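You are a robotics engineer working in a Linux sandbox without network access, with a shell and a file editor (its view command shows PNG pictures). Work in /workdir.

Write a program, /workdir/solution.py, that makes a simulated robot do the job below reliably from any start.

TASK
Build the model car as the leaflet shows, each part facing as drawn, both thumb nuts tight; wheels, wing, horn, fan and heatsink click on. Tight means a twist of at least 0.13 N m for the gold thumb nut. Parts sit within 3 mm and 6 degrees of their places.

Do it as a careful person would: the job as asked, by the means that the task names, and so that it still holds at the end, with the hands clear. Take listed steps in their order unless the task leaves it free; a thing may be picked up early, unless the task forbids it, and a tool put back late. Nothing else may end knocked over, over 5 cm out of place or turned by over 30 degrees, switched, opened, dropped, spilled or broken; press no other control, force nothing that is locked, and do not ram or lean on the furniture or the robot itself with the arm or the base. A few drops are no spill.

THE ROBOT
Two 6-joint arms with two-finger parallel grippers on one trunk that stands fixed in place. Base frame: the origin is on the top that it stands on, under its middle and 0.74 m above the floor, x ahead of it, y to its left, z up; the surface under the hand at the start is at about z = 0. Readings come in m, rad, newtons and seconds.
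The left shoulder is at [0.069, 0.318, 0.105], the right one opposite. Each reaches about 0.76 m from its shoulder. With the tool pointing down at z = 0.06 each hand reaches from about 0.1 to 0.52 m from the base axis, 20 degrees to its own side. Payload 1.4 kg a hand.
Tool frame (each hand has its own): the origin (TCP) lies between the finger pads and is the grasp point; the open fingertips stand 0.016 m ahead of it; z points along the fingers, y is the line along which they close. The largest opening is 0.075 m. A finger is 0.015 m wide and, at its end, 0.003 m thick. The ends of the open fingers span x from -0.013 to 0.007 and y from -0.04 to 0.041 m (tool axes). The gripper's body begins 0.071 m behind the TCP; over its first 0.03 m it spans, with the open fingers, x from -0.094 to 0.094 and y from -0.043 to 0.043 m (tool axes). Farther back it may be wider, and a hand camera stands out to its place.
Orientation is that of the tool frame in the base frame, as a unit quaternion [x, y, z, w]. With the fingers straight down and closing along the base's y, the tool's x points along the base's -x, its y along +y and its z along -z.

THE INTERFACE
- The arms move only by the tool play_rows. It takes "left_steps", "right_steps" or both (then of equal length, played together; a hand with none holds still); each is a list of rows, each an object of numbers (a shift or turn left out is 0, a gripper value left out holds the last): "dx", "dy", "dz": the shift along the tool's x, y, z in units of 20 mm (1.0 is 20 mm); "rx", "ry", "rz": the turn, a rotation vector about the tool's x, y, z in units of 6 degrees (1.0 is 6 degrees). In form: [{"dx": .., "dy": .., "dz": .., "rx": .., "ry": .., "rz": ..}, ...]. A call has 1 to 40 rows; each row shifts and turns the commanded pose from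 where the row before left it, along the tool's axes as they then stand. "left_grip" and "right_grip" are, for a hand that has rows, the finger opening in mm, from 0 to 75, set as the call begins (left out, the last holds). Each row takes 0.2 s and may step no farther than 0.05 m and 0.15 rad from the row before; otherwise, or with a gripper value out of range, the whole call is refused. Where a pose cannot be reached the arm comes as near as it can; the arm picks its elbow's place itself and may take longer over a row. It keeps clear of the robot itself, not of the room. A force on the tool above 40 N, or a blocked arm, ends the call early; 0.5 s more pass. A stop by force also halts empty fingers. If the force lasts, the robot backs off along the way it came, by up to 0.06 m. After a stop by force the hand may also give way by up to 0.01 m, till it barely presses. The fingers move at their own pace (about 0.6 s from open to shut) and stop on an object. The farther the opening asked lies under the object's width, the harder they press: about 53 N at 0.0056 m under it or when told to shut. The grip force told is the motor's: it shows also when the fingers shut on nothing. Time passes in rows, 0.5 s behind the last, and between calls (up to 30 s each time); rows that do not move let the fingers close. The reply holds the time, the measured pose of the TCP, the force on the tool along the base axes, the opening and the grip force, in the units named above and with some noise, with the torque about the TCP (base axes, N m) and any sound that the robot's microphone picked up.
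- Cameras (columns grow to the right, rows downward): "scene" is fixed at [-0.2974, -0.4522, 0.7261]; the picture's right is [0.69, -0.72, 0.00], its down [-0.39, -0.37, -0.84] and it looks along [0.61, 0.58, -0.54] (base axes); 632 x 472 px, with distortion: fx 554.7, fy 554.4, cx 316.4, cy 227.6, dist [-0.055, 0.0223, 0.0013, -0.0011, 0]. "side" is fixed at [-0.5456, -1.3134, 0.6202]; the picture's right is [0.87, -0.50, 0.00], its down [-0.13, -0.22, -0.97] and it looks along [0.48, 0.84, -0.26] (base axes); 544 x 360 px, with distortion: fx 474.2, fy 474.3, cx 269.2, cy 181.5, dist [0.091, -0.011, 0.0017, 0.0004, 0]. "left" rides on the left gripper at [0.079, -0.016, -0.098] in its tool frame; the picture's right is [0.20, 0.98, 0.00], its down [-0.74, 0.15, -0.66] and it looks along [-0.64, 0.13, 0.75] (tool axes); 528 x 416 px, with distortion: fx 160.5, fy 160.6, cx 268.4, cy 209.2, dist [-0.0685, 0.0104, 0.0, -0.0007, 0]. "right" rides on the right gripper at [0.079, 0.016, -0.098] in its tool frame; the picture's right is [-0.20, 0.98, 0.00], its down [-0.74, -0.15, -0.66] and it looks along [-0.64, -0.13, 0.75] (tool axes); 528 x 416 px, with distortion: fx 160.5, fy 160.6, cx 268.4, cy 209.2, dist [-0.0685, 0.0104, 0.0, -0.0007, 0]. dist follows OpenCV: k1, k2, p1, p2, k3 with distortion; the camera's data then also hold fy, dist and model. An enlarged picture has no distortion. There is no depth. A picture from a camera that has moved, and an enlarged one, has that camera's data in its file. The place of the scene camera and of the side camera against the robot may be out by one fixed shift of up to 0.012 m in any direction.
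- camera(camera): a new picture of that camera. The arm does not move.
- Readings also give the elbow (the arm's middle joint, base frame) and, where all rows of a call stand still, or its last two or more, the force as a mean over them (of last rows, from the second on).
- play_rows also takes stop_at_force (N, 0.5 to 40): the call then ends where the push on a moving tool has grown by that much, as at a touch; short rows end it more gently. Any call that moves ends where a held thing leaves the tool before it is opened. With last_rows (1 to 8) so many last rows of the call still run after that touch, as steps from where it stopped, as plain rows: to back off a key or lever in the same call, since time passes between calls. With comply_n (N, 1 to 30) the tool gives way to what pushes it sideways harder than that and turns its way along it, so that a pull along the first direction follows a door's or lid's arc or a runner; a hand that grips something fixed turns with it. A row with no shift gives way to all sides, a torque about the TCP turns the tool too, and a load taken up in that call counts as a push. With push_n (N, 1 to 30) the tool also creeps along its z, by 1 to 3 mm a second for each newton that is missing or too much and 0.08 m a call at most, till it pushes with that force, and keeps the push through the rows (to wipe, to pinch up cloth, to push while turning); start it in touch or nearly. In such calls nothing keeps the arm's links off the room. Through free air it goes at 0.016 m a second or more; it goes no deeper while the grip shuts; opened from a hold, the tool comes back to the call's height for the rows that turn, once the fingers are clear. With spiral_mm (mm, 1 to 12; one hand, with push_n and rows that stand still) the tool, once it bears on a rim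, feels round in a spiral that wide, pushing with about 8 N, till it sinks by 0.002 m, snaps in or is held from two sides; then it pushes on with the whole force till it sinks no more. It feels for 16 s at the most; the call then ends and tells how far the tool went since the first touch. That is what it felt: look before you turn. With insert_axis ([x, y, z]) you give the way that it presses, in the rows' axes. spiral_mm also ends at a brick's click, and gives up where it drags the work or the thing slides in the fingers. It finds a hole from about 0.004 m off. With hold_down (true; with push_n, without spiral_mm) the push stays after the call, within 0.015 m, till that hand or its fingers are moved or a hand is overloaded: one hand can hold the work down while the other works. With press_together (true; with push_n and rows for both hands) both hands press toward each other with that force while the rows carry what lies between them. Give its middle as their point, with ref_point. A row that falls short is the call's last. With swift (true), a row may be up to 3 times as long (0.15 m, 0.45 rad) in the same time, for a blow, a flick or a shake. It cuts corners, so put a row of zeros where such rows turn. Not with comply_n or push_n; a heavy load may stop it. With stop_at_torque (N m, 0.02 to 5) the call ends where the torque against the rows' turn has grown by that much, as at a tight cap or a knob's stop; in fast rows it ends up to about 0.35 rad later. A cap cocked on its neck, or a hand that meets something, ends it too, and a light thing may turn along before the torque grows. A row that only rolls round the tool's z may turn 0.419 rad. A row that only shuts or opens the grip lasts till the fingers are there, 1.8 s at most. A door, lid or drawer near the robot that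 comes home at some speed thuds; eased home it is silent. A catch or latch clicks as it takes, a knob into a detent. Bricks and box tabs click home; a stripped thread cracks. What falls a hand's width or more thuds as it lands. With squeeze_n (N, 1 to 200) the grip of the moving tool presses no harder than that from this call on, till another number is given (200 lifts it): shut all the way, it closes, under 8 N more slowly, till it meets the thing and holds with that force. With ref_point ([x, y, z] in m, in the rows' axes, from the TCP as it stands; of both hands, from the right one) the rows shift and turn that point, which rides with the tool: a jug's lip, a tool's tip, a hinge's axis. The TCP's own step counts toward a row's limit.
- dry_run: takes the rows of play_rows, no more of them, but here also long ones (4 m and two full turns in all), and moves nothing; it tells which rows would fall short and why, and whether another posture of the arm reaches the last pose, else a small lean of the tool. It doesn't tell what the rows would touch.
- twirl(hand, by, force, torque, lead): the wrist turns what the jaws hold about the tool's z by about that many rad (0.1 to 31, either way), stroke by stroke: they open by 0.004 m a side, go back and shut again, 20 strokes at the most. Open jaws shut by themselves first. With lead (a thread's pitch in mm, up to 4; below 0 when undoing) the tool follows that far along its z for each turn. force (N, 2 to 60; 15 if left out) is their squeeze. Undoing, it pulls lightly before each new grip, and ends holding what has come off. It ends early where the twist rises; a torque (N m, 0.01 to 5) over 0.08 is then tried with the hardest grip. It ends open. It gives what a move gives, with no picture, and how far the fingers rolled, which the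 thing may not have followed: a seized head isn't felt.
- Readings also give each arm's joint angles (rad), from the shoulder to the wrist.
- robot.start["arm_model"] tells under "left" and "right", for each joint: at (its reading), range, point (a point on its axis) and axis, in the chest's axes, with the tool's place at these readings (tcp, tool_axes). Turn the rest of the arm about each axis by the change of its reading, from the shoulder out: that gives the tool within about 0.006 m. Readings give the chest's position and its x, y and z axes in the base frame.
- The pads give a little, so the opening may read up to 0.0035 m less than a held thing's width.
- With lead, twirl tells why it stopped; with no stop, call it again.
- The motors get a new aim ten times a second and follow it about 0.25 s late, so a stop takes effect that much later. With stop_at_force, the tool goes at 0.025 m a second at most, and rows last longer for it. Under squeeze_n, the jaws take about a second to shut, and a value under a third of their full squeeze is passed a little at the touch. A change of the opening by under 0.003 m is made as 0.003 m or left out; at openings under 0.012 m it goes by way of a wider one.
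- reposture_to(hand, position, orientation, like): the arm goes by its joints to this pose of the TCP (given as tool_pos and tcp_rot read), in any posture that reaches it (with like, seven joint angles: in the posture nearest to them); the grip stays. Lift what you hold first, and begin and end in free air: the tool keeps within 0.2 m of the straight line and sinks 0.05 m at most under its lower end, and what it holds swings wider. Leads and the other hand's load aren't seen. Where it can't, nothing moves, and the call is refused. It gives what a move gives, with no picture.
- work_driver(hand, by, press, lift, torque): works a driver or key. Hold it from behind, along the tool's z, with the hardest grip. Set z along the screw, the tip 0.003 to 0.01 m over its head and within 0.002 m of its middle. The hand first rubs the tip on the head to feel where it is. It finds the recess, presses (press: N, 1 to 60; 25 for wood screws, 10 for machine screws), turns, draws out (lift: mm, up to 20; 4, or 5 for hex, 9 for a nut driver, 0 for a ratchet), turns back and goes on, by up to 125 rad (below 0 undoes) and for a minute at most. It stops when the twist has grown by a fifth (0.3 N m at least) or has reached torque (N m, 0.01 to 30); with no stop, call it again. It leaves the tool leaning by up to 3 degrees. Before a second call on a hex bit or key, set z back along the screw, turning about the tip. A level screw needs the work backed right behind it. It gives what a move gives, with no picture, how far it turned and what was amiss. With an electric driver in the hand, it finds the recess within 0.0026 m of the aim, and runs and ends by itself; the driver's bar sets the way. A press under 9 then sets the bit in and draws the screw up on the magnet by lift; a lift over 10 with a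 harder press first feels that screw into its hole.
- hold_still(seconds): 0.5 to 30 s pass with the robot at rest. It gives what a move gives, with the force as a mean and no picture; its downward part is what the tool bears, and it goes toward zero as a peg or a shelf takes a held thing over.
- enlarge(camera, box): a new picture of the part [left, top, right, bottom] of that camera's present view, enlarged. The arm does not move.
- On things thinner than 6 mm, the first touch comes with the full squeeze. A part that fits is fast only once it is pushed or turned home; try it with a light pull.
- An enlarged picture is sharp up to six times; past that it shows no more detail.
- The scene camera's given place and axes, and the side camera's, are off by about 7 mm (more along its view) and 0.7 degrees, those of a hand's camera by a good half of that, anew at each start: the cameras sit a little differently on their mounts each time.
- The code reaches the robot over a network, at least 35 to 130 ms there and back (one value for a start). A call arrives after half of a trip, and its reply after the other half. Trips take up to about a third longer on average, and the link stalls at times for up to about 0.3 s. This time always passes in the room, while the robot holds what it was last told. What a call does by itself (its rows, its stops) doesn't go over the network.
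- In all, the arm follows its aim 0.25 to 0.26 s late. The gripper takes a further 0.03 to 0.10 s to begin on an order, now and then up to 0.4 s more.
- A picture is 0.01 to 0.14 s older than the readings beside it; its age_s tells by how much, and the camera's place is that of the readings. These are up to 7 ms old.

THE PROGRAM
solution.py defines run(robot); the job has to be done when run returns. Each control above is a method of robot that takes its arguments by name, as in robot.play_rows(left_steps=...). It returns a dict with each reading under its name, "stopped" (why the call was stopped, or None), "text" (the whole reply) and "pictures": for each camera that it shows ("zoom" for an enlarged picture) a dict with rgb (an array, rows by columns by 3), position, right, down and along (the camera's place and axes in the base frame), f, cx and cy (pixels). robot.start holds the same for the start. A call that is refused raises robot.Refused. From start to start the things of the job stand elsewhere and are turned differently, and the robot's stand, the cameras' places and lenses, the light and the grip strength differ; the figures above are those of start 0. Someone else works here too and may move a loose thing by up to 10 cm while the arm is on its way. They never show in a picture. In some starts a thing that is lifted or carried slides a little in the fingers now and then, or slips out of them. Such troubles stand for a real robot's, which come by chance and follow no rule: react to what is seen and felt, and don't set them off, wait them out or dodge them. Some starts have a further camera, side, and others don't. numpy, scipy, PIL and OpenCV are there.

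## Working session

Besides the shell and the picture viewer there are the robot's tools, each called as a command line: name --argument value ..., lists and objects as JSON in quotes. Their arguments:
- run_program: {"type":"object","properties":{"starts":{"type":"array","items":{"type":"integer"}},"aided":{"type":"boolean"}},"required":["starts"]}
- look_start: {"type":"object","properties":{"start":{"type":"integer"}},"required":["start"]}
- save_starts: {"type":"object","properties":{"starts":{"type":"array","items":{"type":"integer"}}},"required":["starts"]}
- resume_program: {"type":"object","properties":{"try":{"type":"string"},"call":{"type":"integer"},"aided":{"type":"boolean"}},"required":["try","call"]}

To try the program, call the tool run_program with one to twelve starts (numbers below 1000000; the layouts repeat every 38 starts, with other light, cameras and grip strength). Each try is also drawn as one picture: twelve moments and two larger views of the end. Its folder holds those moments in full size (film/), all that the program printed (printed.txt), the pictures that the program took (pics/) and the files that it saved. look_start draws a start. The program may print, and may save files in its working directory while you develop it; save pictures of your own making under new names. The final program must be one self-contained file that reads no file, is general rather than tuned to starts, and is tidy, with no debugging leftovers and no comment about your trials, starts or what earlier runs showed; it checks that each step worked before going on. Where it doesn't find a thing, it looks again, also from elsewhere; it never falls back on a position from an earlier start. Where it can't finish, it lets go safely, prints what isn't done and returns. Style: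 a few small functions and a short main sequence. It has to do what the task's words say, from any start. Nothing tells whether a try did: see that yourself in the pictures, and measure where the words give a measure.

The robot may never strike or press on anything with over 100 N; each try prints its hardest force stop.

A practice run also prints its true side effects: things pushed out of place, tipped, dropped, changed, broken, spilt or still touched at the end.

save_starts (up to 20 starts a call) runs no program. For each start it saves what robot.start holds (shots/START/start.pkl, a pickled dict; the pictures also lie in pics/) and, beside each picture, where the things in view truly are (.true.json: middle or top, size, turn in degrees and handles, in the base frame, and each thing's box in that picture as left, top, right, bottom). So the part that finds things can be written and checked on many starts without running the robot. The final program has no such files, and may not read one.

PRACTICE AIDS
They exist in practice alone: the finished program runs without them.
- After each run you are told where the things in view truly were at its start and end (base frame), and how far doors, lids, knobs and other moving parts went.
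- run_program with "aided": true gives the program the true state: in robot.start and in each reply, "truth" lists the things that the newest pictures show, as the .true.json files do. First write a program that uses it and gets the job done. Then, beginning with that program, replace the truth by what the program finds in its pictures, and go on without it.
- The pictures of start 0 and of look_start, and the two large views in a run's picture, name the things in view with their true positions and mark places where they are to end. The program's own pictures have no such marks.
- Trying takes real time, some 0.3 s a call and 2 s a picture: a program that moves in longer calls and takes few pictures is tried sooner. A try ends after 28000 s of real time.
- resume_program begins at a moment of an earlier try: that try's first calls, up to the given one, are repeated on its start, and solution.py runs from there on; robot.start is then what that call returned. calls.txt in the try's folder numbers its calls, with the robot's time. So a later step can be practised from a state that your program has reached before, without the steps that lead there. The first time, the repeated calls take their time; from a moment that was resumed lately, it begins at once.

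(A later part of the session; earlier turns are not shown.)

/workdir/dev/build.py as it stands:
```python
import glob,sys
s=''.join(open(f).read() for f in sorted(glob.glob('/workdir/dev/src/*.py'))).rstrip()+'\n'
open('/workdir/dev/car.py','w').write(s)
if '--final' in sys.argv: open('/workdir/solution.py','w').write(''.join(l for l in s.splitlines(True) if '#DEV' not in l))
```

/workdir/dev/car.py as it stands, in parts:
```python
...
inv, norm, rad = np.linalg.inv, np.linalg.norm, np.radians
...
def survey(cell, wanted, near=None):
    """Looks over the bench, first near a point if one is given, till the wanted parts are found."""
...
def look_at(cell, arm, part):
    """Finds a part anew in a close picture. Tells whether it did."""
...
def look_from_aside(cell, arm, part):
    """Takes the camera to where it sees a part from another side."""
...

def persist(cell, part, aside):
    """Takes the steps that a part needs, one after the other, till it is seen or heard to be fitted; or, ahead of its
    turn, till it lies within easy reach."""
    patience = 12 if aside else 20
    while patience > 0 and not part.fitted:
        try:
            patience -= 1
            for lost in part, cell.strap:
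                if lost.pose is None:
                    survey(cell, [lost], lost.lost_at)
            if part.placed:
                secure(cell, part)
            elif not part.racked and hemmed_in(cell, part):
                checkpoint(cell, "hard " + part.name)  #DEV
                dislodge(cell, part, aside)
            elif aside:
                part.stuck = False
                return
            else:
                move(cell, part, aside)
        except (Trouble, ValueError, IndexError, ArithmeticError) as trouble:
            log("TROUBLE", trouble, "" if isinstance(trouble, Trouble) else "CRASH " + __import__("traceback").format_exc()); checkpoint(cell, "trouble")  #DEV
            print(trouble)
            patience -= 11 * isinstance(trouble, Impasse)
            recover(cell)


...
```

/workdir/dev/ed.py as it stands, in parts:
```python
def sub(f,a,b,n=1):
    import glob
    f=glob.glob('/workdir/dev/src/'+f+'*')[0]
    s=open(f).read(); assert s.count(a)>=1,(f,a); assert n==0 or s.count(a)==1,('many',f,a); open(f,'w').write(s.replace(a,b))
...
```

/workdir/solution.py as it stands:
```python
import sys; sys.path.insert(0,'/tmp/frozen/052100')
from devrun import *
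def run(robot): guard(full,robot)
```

```bash
cd /workdir; cat dev/t39.py; cat dev/ed.py; python3 dev/build.py; cd dev; export OMP_NUM_THREADS=1; (timeout 900 python3 t39.py 12:18 > /tmp/t39a.txt 2>&1 &); (timeout 900 python3 t39.py 18:24 > /tmp/t39b.txt 2>&1 &); cat src/40_vision.py
```

```text
from t35 import *
import t35
def fm(cell,p,aside):
    s,e=plan(cell,p,aside); out.append(f'{p.name[:4]}>'+('' if e.seated else 'T')+(f'k{abs(s.skew)*57.3:.0f}' if s.skew else '')+(f'w{norm(s.way[1][:2]):.0f}' if len(s.way)>2 else '')+('^' if s.steep else '')); p.pose=e.pose
    if e.seated:
        p.fitted=p.placed=True; p.pose=p.seat
        if len(s.way)==2 and not s.steep: out.pop()
car.move=fm
for k in (map(int,sys.argv[1:]) if ':' not in sys.argv[1] else range(*map(int,sys.argv[1].split(':')))):
    t=time.time(); t35.out=out=[]; cell=real(k)
    for p in cell.parts:
        if p.pose is None: p.fitted=True; out.append(p.name[:4]+'?')
    for p in cell.parts:
        if not install(cell,p): out.append('FAIL_'+p.name); p.pose=p.seat; p.fitted=p.placed=True
    print(k,round(time.time()-t),*out,flush=True)
def sub(f,a,b,n=1):
    import glob
    f=glob.glob('/workdir/dev/src/'+f+'*')[0]
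    s=open(f).read(); assert s.count(a)>=1,(f,a); assert n==0 or s.count(a)==1,('many',f,a); open(f,'w').write(s.replace(a,b))
def between(f,a,b,new):
    """replaces from a up to (not including) b"""
    import glob
    f=glob.glob('/workdir/dev/src/'+f+'*')[0]
    s=open(f).read(); i=s.index(a); j=len(s) if b is None else s.index(b,i+1); open(f,'w').write(s[:i]+new+s[j:])
# ---------------------------------------------------------------- pictures

GAMMA = 1.6


def logarithm(tones):
    return np.log(tones ** (1 / GAMMA) + 15)


class Picture:
    """One picture with its lens and the camera's pose in the world."""

    def __init__(self, data, pose):
        self.pose, self.lens = pose, np.array(data.get("dist", np.zeros(5)), float)
        self.focal = np.array([data["f"], data.get("fy", data["f"])])
        self.centre = np.array([data["cx"], data["cy"]]) - 0.5
        self.rgb, self.size, self.blurred = data["rgb"], np.array(data["rgb"].shape[1::-1]), (None, None)

    def pixels(self, points):
        local = (points - self.pose[:3, 3]) @ self.pose[:3, :3]
        flat = local[..., :2] / np.maximum(local[..., 2:], 1)
        if self.lens.any():
            (k1, k2, p1, p2, _), r2 = self.lens, (flat ** 2).sum(-1, keepdims=True)
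            flat = flat * (1 + k1 * r2 + k2 * r2 ** 2 + 2 * (flat @ [p2, p1])[..., None]) + r2 * [p2, p1]
        return np.clip(flat * self.focal + self.centre, -1e4, 1e4)

    def rays(self, pixels):
        matrix = np.r_[np.c_[np.diag(self.focal), self.centre], [[0, 0, 1]]]
        flat = cv2.undistortPointsIter(np.reshape(pixels, (-1, 1, 2)).astype(float), matrix, self.lens, None, None,
                                       (cv2.TERM_CRITERIA_COUNT, 20, 0))[:, 0]
        return np.c_[flat, np.ones(len(flat))] @ self.pose[:3, :3].T

    def on_level(self, pixels, height):
        rays = self.rays(pixels)
        return self.pose[:3, 3] + rays * (height - self.pose[2, 3]) / np.minimum(rays[:, 2:], -1e-3)

    def inside(self, pixels, border=2):
        return ((pixels > border) & (pixels < self.size - 1 - border)).all(-1)

    def tones(self, blur=0.6):
        if self.blurred[0] != blur:
            self.blurred = blur, cv2.GaussianBlur(self.rgb.astype(np.float32) ** GAMMA, (0, 0), blur)
        return self.blurred[1]


def sample(image, pixels):
    pixels = pixels.astype(np.float32)
    return cv2.remap(image, pixels[..., 0], pixels[..., 1], cv2.INTER_LINEAR, borderMode=cv2.BORDER_REPLICATE)


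def edge_points(body, eye, spacing):
    """Points and tangents, in the body's frame, along the edges that face the eye; and how far a fillet sets each back."""
    ends, insets = [], []
    for solid in body.solids:
        facing = (solid.normals @ eye > solid.levels)[solid.sides]
        brink = facing[:, 0] != facing[:, 1]
        shown = np.where(solid.smooth, brink, facing.any(1))
        ends.append(solid.ends[shown])
        insets.append(np.zeros((shown.sum(), 3)))
        if solid.fillet:
            corner = solid.normals[solid.sides[shown]].sum(1)
            aside = np.cross(*(ends[-1] - eye).swapaxes(0, 1))
            out = np.where(brink[shown, None], aside * (aside * corner).sum(1, keepdims=True), corner)
            insets[-1] = solid.fillet * (unit(out) - 2 * corner / (corner ** 2).sum(1, keepdims=True))
    ends, insets = np.concatenate(ends), np.concatenate(insets)
    spans = ends[:, 1] - ends[:, 0]
    marks = np.r_[0, np.cumsum(norm(spans, axis=1) / norm(ends.mean(1) - eye, axis=1))]
    places = np.arange(spacing / 2, marks[-1], spacing)
    k = np.searchsorted(marks, places) - 1
    return ends[k, 0] + spans[k] * ((places - marks[k]) / np.diff(marks)[k])[:, None], unit(spans[k]), insets[k]


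class Outline:
    """The edges that a thing at some pose should show in a picture, and the change of colour across each."""

    def __init__(self, picture, body, pose, others=(), spacing=4.0):
        eye = picture.pose[:3, 3]
        local, tangents, insets = edge_points(body, carry(inv(pose), [eye])[0], spacing / picture.focal[0])
        keep = picture.inside(picture.pixels(carry(pose, local)), 4)
        local, tangents, insets = local[keep], tangents[keep] @ pose[:3, :3].T, insets[keep]
        rays = carry(pose, local) - eye
        aside = unit(np.cross(rays, tangents)) * norm(rays, axis=1)[:, None] / picture.focal[0]
        scene = [(body, pose), *others]
        reach, paints, normals = (np.split(part, 3) for part in cast(scene, eye, np.r_[rays, rays + aside, rays - aside]))
        change = contrast(paints[1], paints[2])
        alike = ((normals[1] * normals[2]).sum(1) > 0.8) & (paints[1] == paints[2])
        keep = (reach[0] > 1 - 0.4 / norm(rays, axis=1)) & ~alike
        keep &= (np.minimum(reach[1], reach[2]) > 1 - 12 / norm(rays, axis=1)) & (paints[1] != "skip") & (paints[2] != "skip")
        self.picture, self.local, self.change = picture, (local + insets)[keep], change[keep]
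        points, plain = carry(pose, self.local), ~self.change.any(1)
        self.pixels, self.counts = picture.pixels(points), np.where(plain, min(1, 0.6 * (~plain).sum() / (plain.sum() + 1) + 0.1), 1)
        along = unit(picture.pixels(points + 0.1 * tangents[keep]) - self.pixels)[:, ::-1] * (1, -1)
        self.normals = along * np.sign(((picture.pixels(points + aside[keep]) - self.pixels) * along).sum(1))[:, None]

    def offsets(self, pose):
        """How far each edge lies from its first place, across itself, with the thing at that pose."""
        return ((self.picture.pixels(carry(pose, self.local)) - self.pixels) * self.normals).sum(-1)

    def peaks(self, pitch, half=9):
        """Where across each edge, in steps of so many pixels, the picture has one like it, and how clearly."""
        places = np.arange(-half - 1, half + 2) * pitch
        lines = self.pixels[:, None] + self.normals[:, None] * places[:, None]
        tones, side = self.picture.tones(0.6 * pitch), self.normals[:, None, ::-1] * (pitch, -pitch)
        tones = sum(sample(tones, lines + k * side) for k in (-1, 0, 1)) / 3
        slope = logarithm(tones[:, 2:]) - logarithm(tones[:, :-2])
        strength, steep = self.strength(slope) * self.picture.inside(lines[:, 1:-1], 1), norm(tones[:, 2:] - tones[:, :-2], axis=2)
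        before, here, after = steep[:, :-2], steep[:, 1:-1], steep[:, 2:]
        top = (here > before) & (here >= after)
        nudge = np.where(top, (after - before) / (2 * (2 * here - before - after) + 1e-9), 0)
        return places[2:-2] + nudge * pitch, top * clearness(strength[:, 1:-1])

    def strength(self, slope):
        expected = np.maximum(np.einsum("nsc,nc->ns", slope, self.change), 0)
        return np.where(self.change.any(1)[:, None], expected, 0.6 * norm(slope, axis=2))


def clearness(strength):
    return strength ** 2 / (strength ** 2 + 0.15 ** 2)


def contrast(paints, other_paints):
    """The direction in which the colour changes between paints; zero where it can't be told."""
    names, index = np.unique(np.r_[paints, other_paints], return_inverse=True)
    first, second = np.split(np.log(np.array([PAINTS[name] for name in names], float).reshape(-1, 3) + 15)[index], 2)
    light = (first - second).mean(1, keepdims=True)
    change = np.nan_to_num(first - second - np.clip(light, -0.5, 0.5))
    return unit(change) * (norm(change, axis=1, keepdims=True) > 0.2)


def fit(picture, body, pose, prior, others=(), pitches=(2, 1), spacing=4.0):
    """Moves a thing till its edges match the picture. Gives its pose, what the picture tells about each
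    small motion in its own frame, and the share of edges that were found."""
    guess, trust, told, share = pose, inv(prior), np.zeros((6, 6)), 0.0
    probes = np.diag([0.1] * 3 + [0.001] * 3)
    for pitch in pitches:
        outline = Outline(picture, body, pose, others, spacing * max(1, pitch / 2))
        if len(outline.local) < 12:
            return guess, np.zeros((6, 6)), 0.0
        places, weights = outline.peaks(pitch)
        slopes = (outline.offsets(pose @ motion(probes)) / probes.diagonal()[:, None]).T
        noise = max(1, outline.counts.sum() / 25) * (0.5 * pitch) ** 2
        for width in pitch * np.array([4, 3, 3, 2, 2, 1.5, 1.5, 1, 1, 0.8, 0.8]):
            misses = places - outline.offsets(pose)[:, None]
            votes = weights * np.exp(-0.5 * (misses / width) ** 2)
            votes *= outline.counts[:, None] / (votes.sum(1, keepdims=True) + 0.15)
            told = slopes.T @ (slopes * votes.sum(1, keepdims=True)) / noise
            pull = slopes.T @ (votes * misses).sum(1) / noise - trust @ step_of(inv(guess) @ pose)
            pose = pose @ motion(np.linalg.solve(told + trust, pull))
        share = np.average((weights * (np.abs(misses) < 1.2 * pitch)).max(1), weights=outline.counts)
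    return pose, told, share


def search(picture, body, poses, radius, others=()):
    """Slides a thing level, by up to that radius, from each of these poses to where its edges match best."""
    eye, middle = picture.pose[:3, 3], body.middle
    ray = carry(poses[0], [middle])[0] - eye
    scale = picture.focal[0] / max(ray @ picture.pose[:3, 2], 0.6 * norm(ray))
    pitch = np.clip(scale * max(radius / 12, np.median(body.high - body.low) / 25), 1, 24)
    tones = cv2.resize(logarithm(picture.tones(0.7 * pitch)), None, fx=1 / pitch, fy=1 / pitch, interpolation=cv2.INTER_AREA)
    slopes = np.pad(np.gradient(2 * tones, axis=(1, 0)), ((0, 0), (16, 16), (16, 16), (0, 0)))
    half = min(14, int(radius * scale / pitch) + 1)
    steps = np.array(list(itertools.product(range(-half, half + 1), repeat=2)))
    found = []
    for pose in poses:
        outline = Outline(picture, body, pose, others, 2.5 * pitch)
        if len(outline.local) >= 12:
            u, v = ((outline.pixels[:, None] + 0.5) // pitch + steps + 16).astype(int).transpose(2, 0, 1)
            slope = slopes[0, v, u] * outline.normals[:, :1, None] + slopes[1, v, u] * outline.normals[:, 1:, None]
            scores = np.average(clearness(outline.strength(slope)), 0, outline.counts)
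            point = carry(pose, [middle])
            there = picture.on_level(picture.pixels(point) + pitch * steps[scores.argmax()], point[0, 2])
            found.append((scores.max(), shift(*(there - point)[0]) @ pose))
    return sorted(found, key=lambda entry: -entry[0])
```

```bash
cd /workdir/dev; python3 - <<'E'
from ed import *
sub('90','''def persist(cell, part, aside):''','''def find_again(cell, part):
    """Looks for a part that has been lost; first in its rack, into which it may have dropped back."""
    if part.slot is not None and norm(part.lost_at - part.slot[:3, 3]) < 150:
        part.pose = part.slot
        look_from_aside(cell, cell.busy, part)
        if look_at(cell, cell.busy, part):
            return
        part.pose = None
    survey(cell, [part], part.lost_at)


def persist(cell, part, aside):''')
sub('90','''                    survey(cell, [lost], lost.lost_at)''','''                    find_again(cell, lost)''')
E
cd ..; python3 dev/build.py; ls runs/049_start228/*.pkl | tail -8; sleep 120; cat /tmp/t39a.txt /tmp/t39b.txt
```

```text
runs/049_start228/v424_peek_wheel_0.05.pkl
runs/049_start228/v425_peek.pkl
runs/049_start228/v426_peek_wheel_0.13.pkl
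runs/049_start228/v427_wide.pkl
runs/049_start228/v428_dark_wheel_0.28.pkl
runs/049_start228/v429_look_motor.pkl
runs/049_start228/v430_look_motor.pkl
runs/049_start228/v431_hand_motor.pkl
12 29 batt:rake[  52. -164.][40.  0.]ax0.0,0.4 fan:rake[ 31. 133.][80.  0.]ax1.0,0.3 batt>w20 horn>T heat>T thum>T wing>w30
13 18 thum>T serv>T heat>T bump>T
14 26 batt>Tw10 horn:rake[  -4. -100.][-120.    0.]ax0.0,0.4 heat>T^ thum>w10 thum>T
15 21 moto:rake[ 220. -263.][ 20. -35.]ax1.0,0.0 moto>T bump>T thum>Tw20
16 12 bump>T
17 15 serv>Tk30 heat>T
18 25 rece>Tk30w40 horn>Tk45 thum:rake[ -32. -174.][-71.  71.]ax0.0,0.4 fan>T thum>T
19 72 thum>T horn:rake[ 26. 104.][20.  0.]ax0.3,1.0 !!the hands can't get at the horn thum:rake[ 22. 153.][-26.  97.]ax0.0,0.4 spee>T^ thum>T horn:rake[ 46. 104.][-140.    0.]ax0.0,0.4 horn>Tw10 wing>T
20 14 thum>T wing>T
21 18 horn>Tk15 spee>T thum>T
22 17 bump>Tk15 bump>T thum:rake[ 14. 167.][-16.  58.]ax0.0,0.4 horn>T
23 13 spee>T bump>T thum>T
```

```bash
cd /workdir; X="suspect\|\] view \|sight \|direct \|CMP\|settle\|in hand\|slid?\| rake [0-9]\|ease" N=60 W=175 dev/at 049_start238 60 920
```

```text
[131] peek 1 left [-268.22 176.41 61.1 ] bumper 0.09 [-0.56 185.29 -0.16 -0.25 -0.42 -0.32]
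[136] peek -1 right [-15.2 -383.1 58.19] bumper 0.02 [-27.01 -140.89 -0.08 0.1 0.14 159.56]
[209] peek 1 left [-233.86 59.13 55.49] bumper 0.01 [39.83 154.17 -0.34 -0.25 0.04 -76.16]
[214] peek -1 right [-51.15 -397.73 68.82] bumper 0.04 [-13.11 -161.2 -0. 0.16 0.1 157.01]
[282] stroke receiver left 89.53 push [-20. -34.64 0. ] entry [0. 0. 0.] grasp [0. 58.2 16. ] axis [0. -0. 1.] hand [0.5 0.87 0. ]
[282] dislodge receiver inf 89.53 None
[289] look strap [0.82 0.82] [-0.44 0.55 -0.19 -0.04 0.12 -0.05] at [-145.44 0.55 9.81 -0.04 0.12 -0.05]
[293] look strap [0.8 0.8] [-0.26 0.28 -0.32 0.06 0.1 0.01] at [-145.71 0.83 9.49 0.01 0.21 -0.04]
[295] gripped 15.8 of 17.0 opening 41.0 [-0.27 -0.78 -0.95]
[300] look receiver [0. -0.03] [0. 0. 0. 0. 0. 0.] at [192.34 398.7 0. 0. 0. 155.73]
[300] rake look [0. 0. 0.]
[314] crept 3 {} moved [0.06 -0.06 -4.7 ] F [0.5, -0.1, 2.3]
[324] dislodge receiver inf inf fan
[324] plan fan left total 7.53 [-186.63 -457.12] way [0. 0. 38.] width 28.0 tilt 36.0 skew 0.0 cost 4.35
[329] look fan [0.49 0.49 0.35] [0.59 1.48 -0.57 0.14 -0.06 0.52] at [-17.5 364.24 -0.57 0.12 -0.11 -39.64]
[336] look fan [0.59 0.59 0.48] [-0.13 0.08 -0.31 0.08 0.04 -0.11] at [-17.55 364.39 -0.88 0.21 -0.1 -39.75]
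[342] gripped 26.6 of 28.0 opening 52.0 [0.69 1.12 0.12]
[349] crept 3 {} moved [1.03 -2.37 -3.02] F [-0.4, -0.2, 2.9]
[352] dislodge receiver inf inf None
[352] TROUBLE the hands can't get at the receiver 
[352] drag speed controller left 48.75 push [-70. -121.24 0. ] z [0.7 0.4 -0.59]
[352] stroke speed controller left 48.9 push [-70. -121.24 0. ] entry [0. 0. 0.] grasp [0. 7.3 13.98] axis [-0.18 0.1 0.98] hand [0.53 0.75 -0.4 ]
[352] dislodge speed controller inf 48.75 None
[356] look speed controller [0.5 0.5 0.39] [-2.35 -0.1 -0.92 0.27 0.06 -0.15] at [46.38 447.12 -0.92 0.12 0.31 113.5 ]
[359] pressed [-0.05 0.69 -5.51]
[361] dragged [-70.11 -118.51 -4.71] [-70. -121.24 0. ]
[368] peek 1.0 left [-205.69 93.5 63.07] speed controller 0.0 [-19.92 113.29 0.24 -0.03 0.14 47.89]
[373] peek -1.0 right [1.04 -476.5 76.96] receiver 0.0 [40.12 -139.46 0.19 0.05 -0.18 85.89]
[387] stroke bumper left 69.92 push [40. 0. 0.] entry [-29.97 74.17 0. ] grasp [-0. 52.72 15.77] axis [-0.37 0.93 0. ] hand [-0.15 0.38 -0.91]
[387] stroke bumper left 69.48 push [40. 0. 0.] entry [-80. 0. 0.] grasp [0. 56.55 16.17] axis [-0.97 0. 0.26] hand [-0.05 0. -1. ]
[387] stroke bumper left 69.92 push [40. 0. 0.] entry [-29.97 74.17 0. ] grasp [-0. 52.72 15.77] axis [-0.37 0.93 0. ] hand [-0.15 0.38 -0.91]
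[387] dislodge bumper inf 69.92 servo
[387] plan servo left total 5.83 [-97.8 -425.44] way [0. 0. 38.] width 40.0 tilt 0.0 skew 0.0 cost 1.3
[392] look servo [0.6 0.6 0.55] [0.69 1.04 -2.45 0.21 0.18 -0.37] at [-135.37 179.85 -2.45 0.31 -0.26 -162.04]
[395] look servo [0.66 0.66 0.58] [-0.54 0.16 0.2 0.02 0.05 0.04] at [-134.81 179.86 -2.25 0.38 -0.27 -162. ]
[404] gripped 38.9 of 40.0 opening 64.0 [0.21 1.39 -0.23]
[410] crept 3 {} moved [-0.15 0.12 -0.11] F [2.3, -1.9, 4.5]
[413] stroke bumper left 69.48 push [40. 0. 0.] entry [-80. 0. 0.] grasp [0. 56.55 16.17] axis [-0.97 0. 0.26] hand [-0.05 0. -1. ]
[413] stroke bumper left 69.48 push [40. 0. 0.] entry [-80. 0. 0.] grasp [0. 56.55 16.17] axis [-0.97 0. 0.26] hand [-0.05 0. -1. ]
[413] dislodge bumper inf 69.48 speed controller
[413] plan speed controller left total 7.96 [-34.67 -458.91] way [0. 0. 38.] width 34.0 tilt 36.0 skew 0.0 cost 2.74
[418] look speed controller [0.57 0.57 0.53] [2.29 1.01 -0.16 -0.17 -0.06 -0.16] at [-22.39 327.8 -0.16 -0.18 0.05 -66.63]
[424] look speed controller [0.59 0.6 0.55] [-1.27 -0.63 -1.02 -0.12 0.07 0.11] at [-23.48 328.72 -1.19 -0.25 0.19 -66.51]
[436] gripped 33.1 of 34.0 opening 58.0 [-0.24 -0.03 -1.6 ]
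[442] crept 3 {} moved [1.49 -1.85 0.19] F [-0.3, -0.8, 2.6]
[445] stroke bumper left 69.48 push [40. 0. 0.] entry [-80. 0. 0.] grasp [0. 56.55 16.17] axis [-0.97 0. 0.26] hand [-0.05 0. -1. ]
[445] dislodge bumper inf 69.48 None
[452] look strap [0.7 0.7] [-0.43 1.68 1.71 0.33 -0.06 -0.36] at [-144.99 -1.74 10.15 0.6 -0.05 179.73]
[458] look strap [0.68 0.68] [-0.05 0.06 0.29 0.24 -0.09 0.16] at [-144.94 -1.8 10.44 0.75 0.33 179.89]
[460] gripped 15.8 of 17.0 opening 41.0 [-0.5 -0.35 -1.13]
[466] look bumper [0. 0.01] [7.07 -13. -0.16 -0.01 -0.01 25.21] at [28.93 145.17 -0.16 -0.01 -0. -50.27]
[466] rake look [0. 0. 0.]
[481] crept 3 {} moved [-0.16 -0.07 -2. ] F [1.2, -0.4, 4.4]
[506] peek 1.0 left [-258.18 252. 70.18] bumper 0.05 [59.95 153.78 0.06 -0.03 0.12 -86.67]
[511] peek -1.0 right [-68.03 -352.89 55.97] bumper 0.04 [0.82 -129.74 0.07 -0.16 0.19 -76.85]
[571] peek 1.0 left [-262.99 127.02 69.08] bumper 0.02 [62.33 153.95 -0.18 0.33 0. -86.46]
[576] peek -1.0 right [-78.44 -351.61 59.6 ] bumper 0.0 [-43.76 -120.29 0.32 0.18 0.02 -171.26]
[590] drag bumper left 59.69 push [40. 0. 0.] z [0.07 0.25 -0.97]
[590] stroke bumper left 62.88 push [17.32 10. 0. ] entry [-60. 103.92 0. ] grasp [-0. 55.45 16.17] axis [-0.5 0.87 0. ] hand [-0.1 0.18 -0.98]
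[590] dislodge bumper inf 59.69 None
```

```bash
cd /workdir; dev/full; rm -rf runs/0[0-3]*/v*.pkl runs/04[0-5]*/v*.pkl; cp -r dev/src dev/src_050
```

```text
(no output)
```

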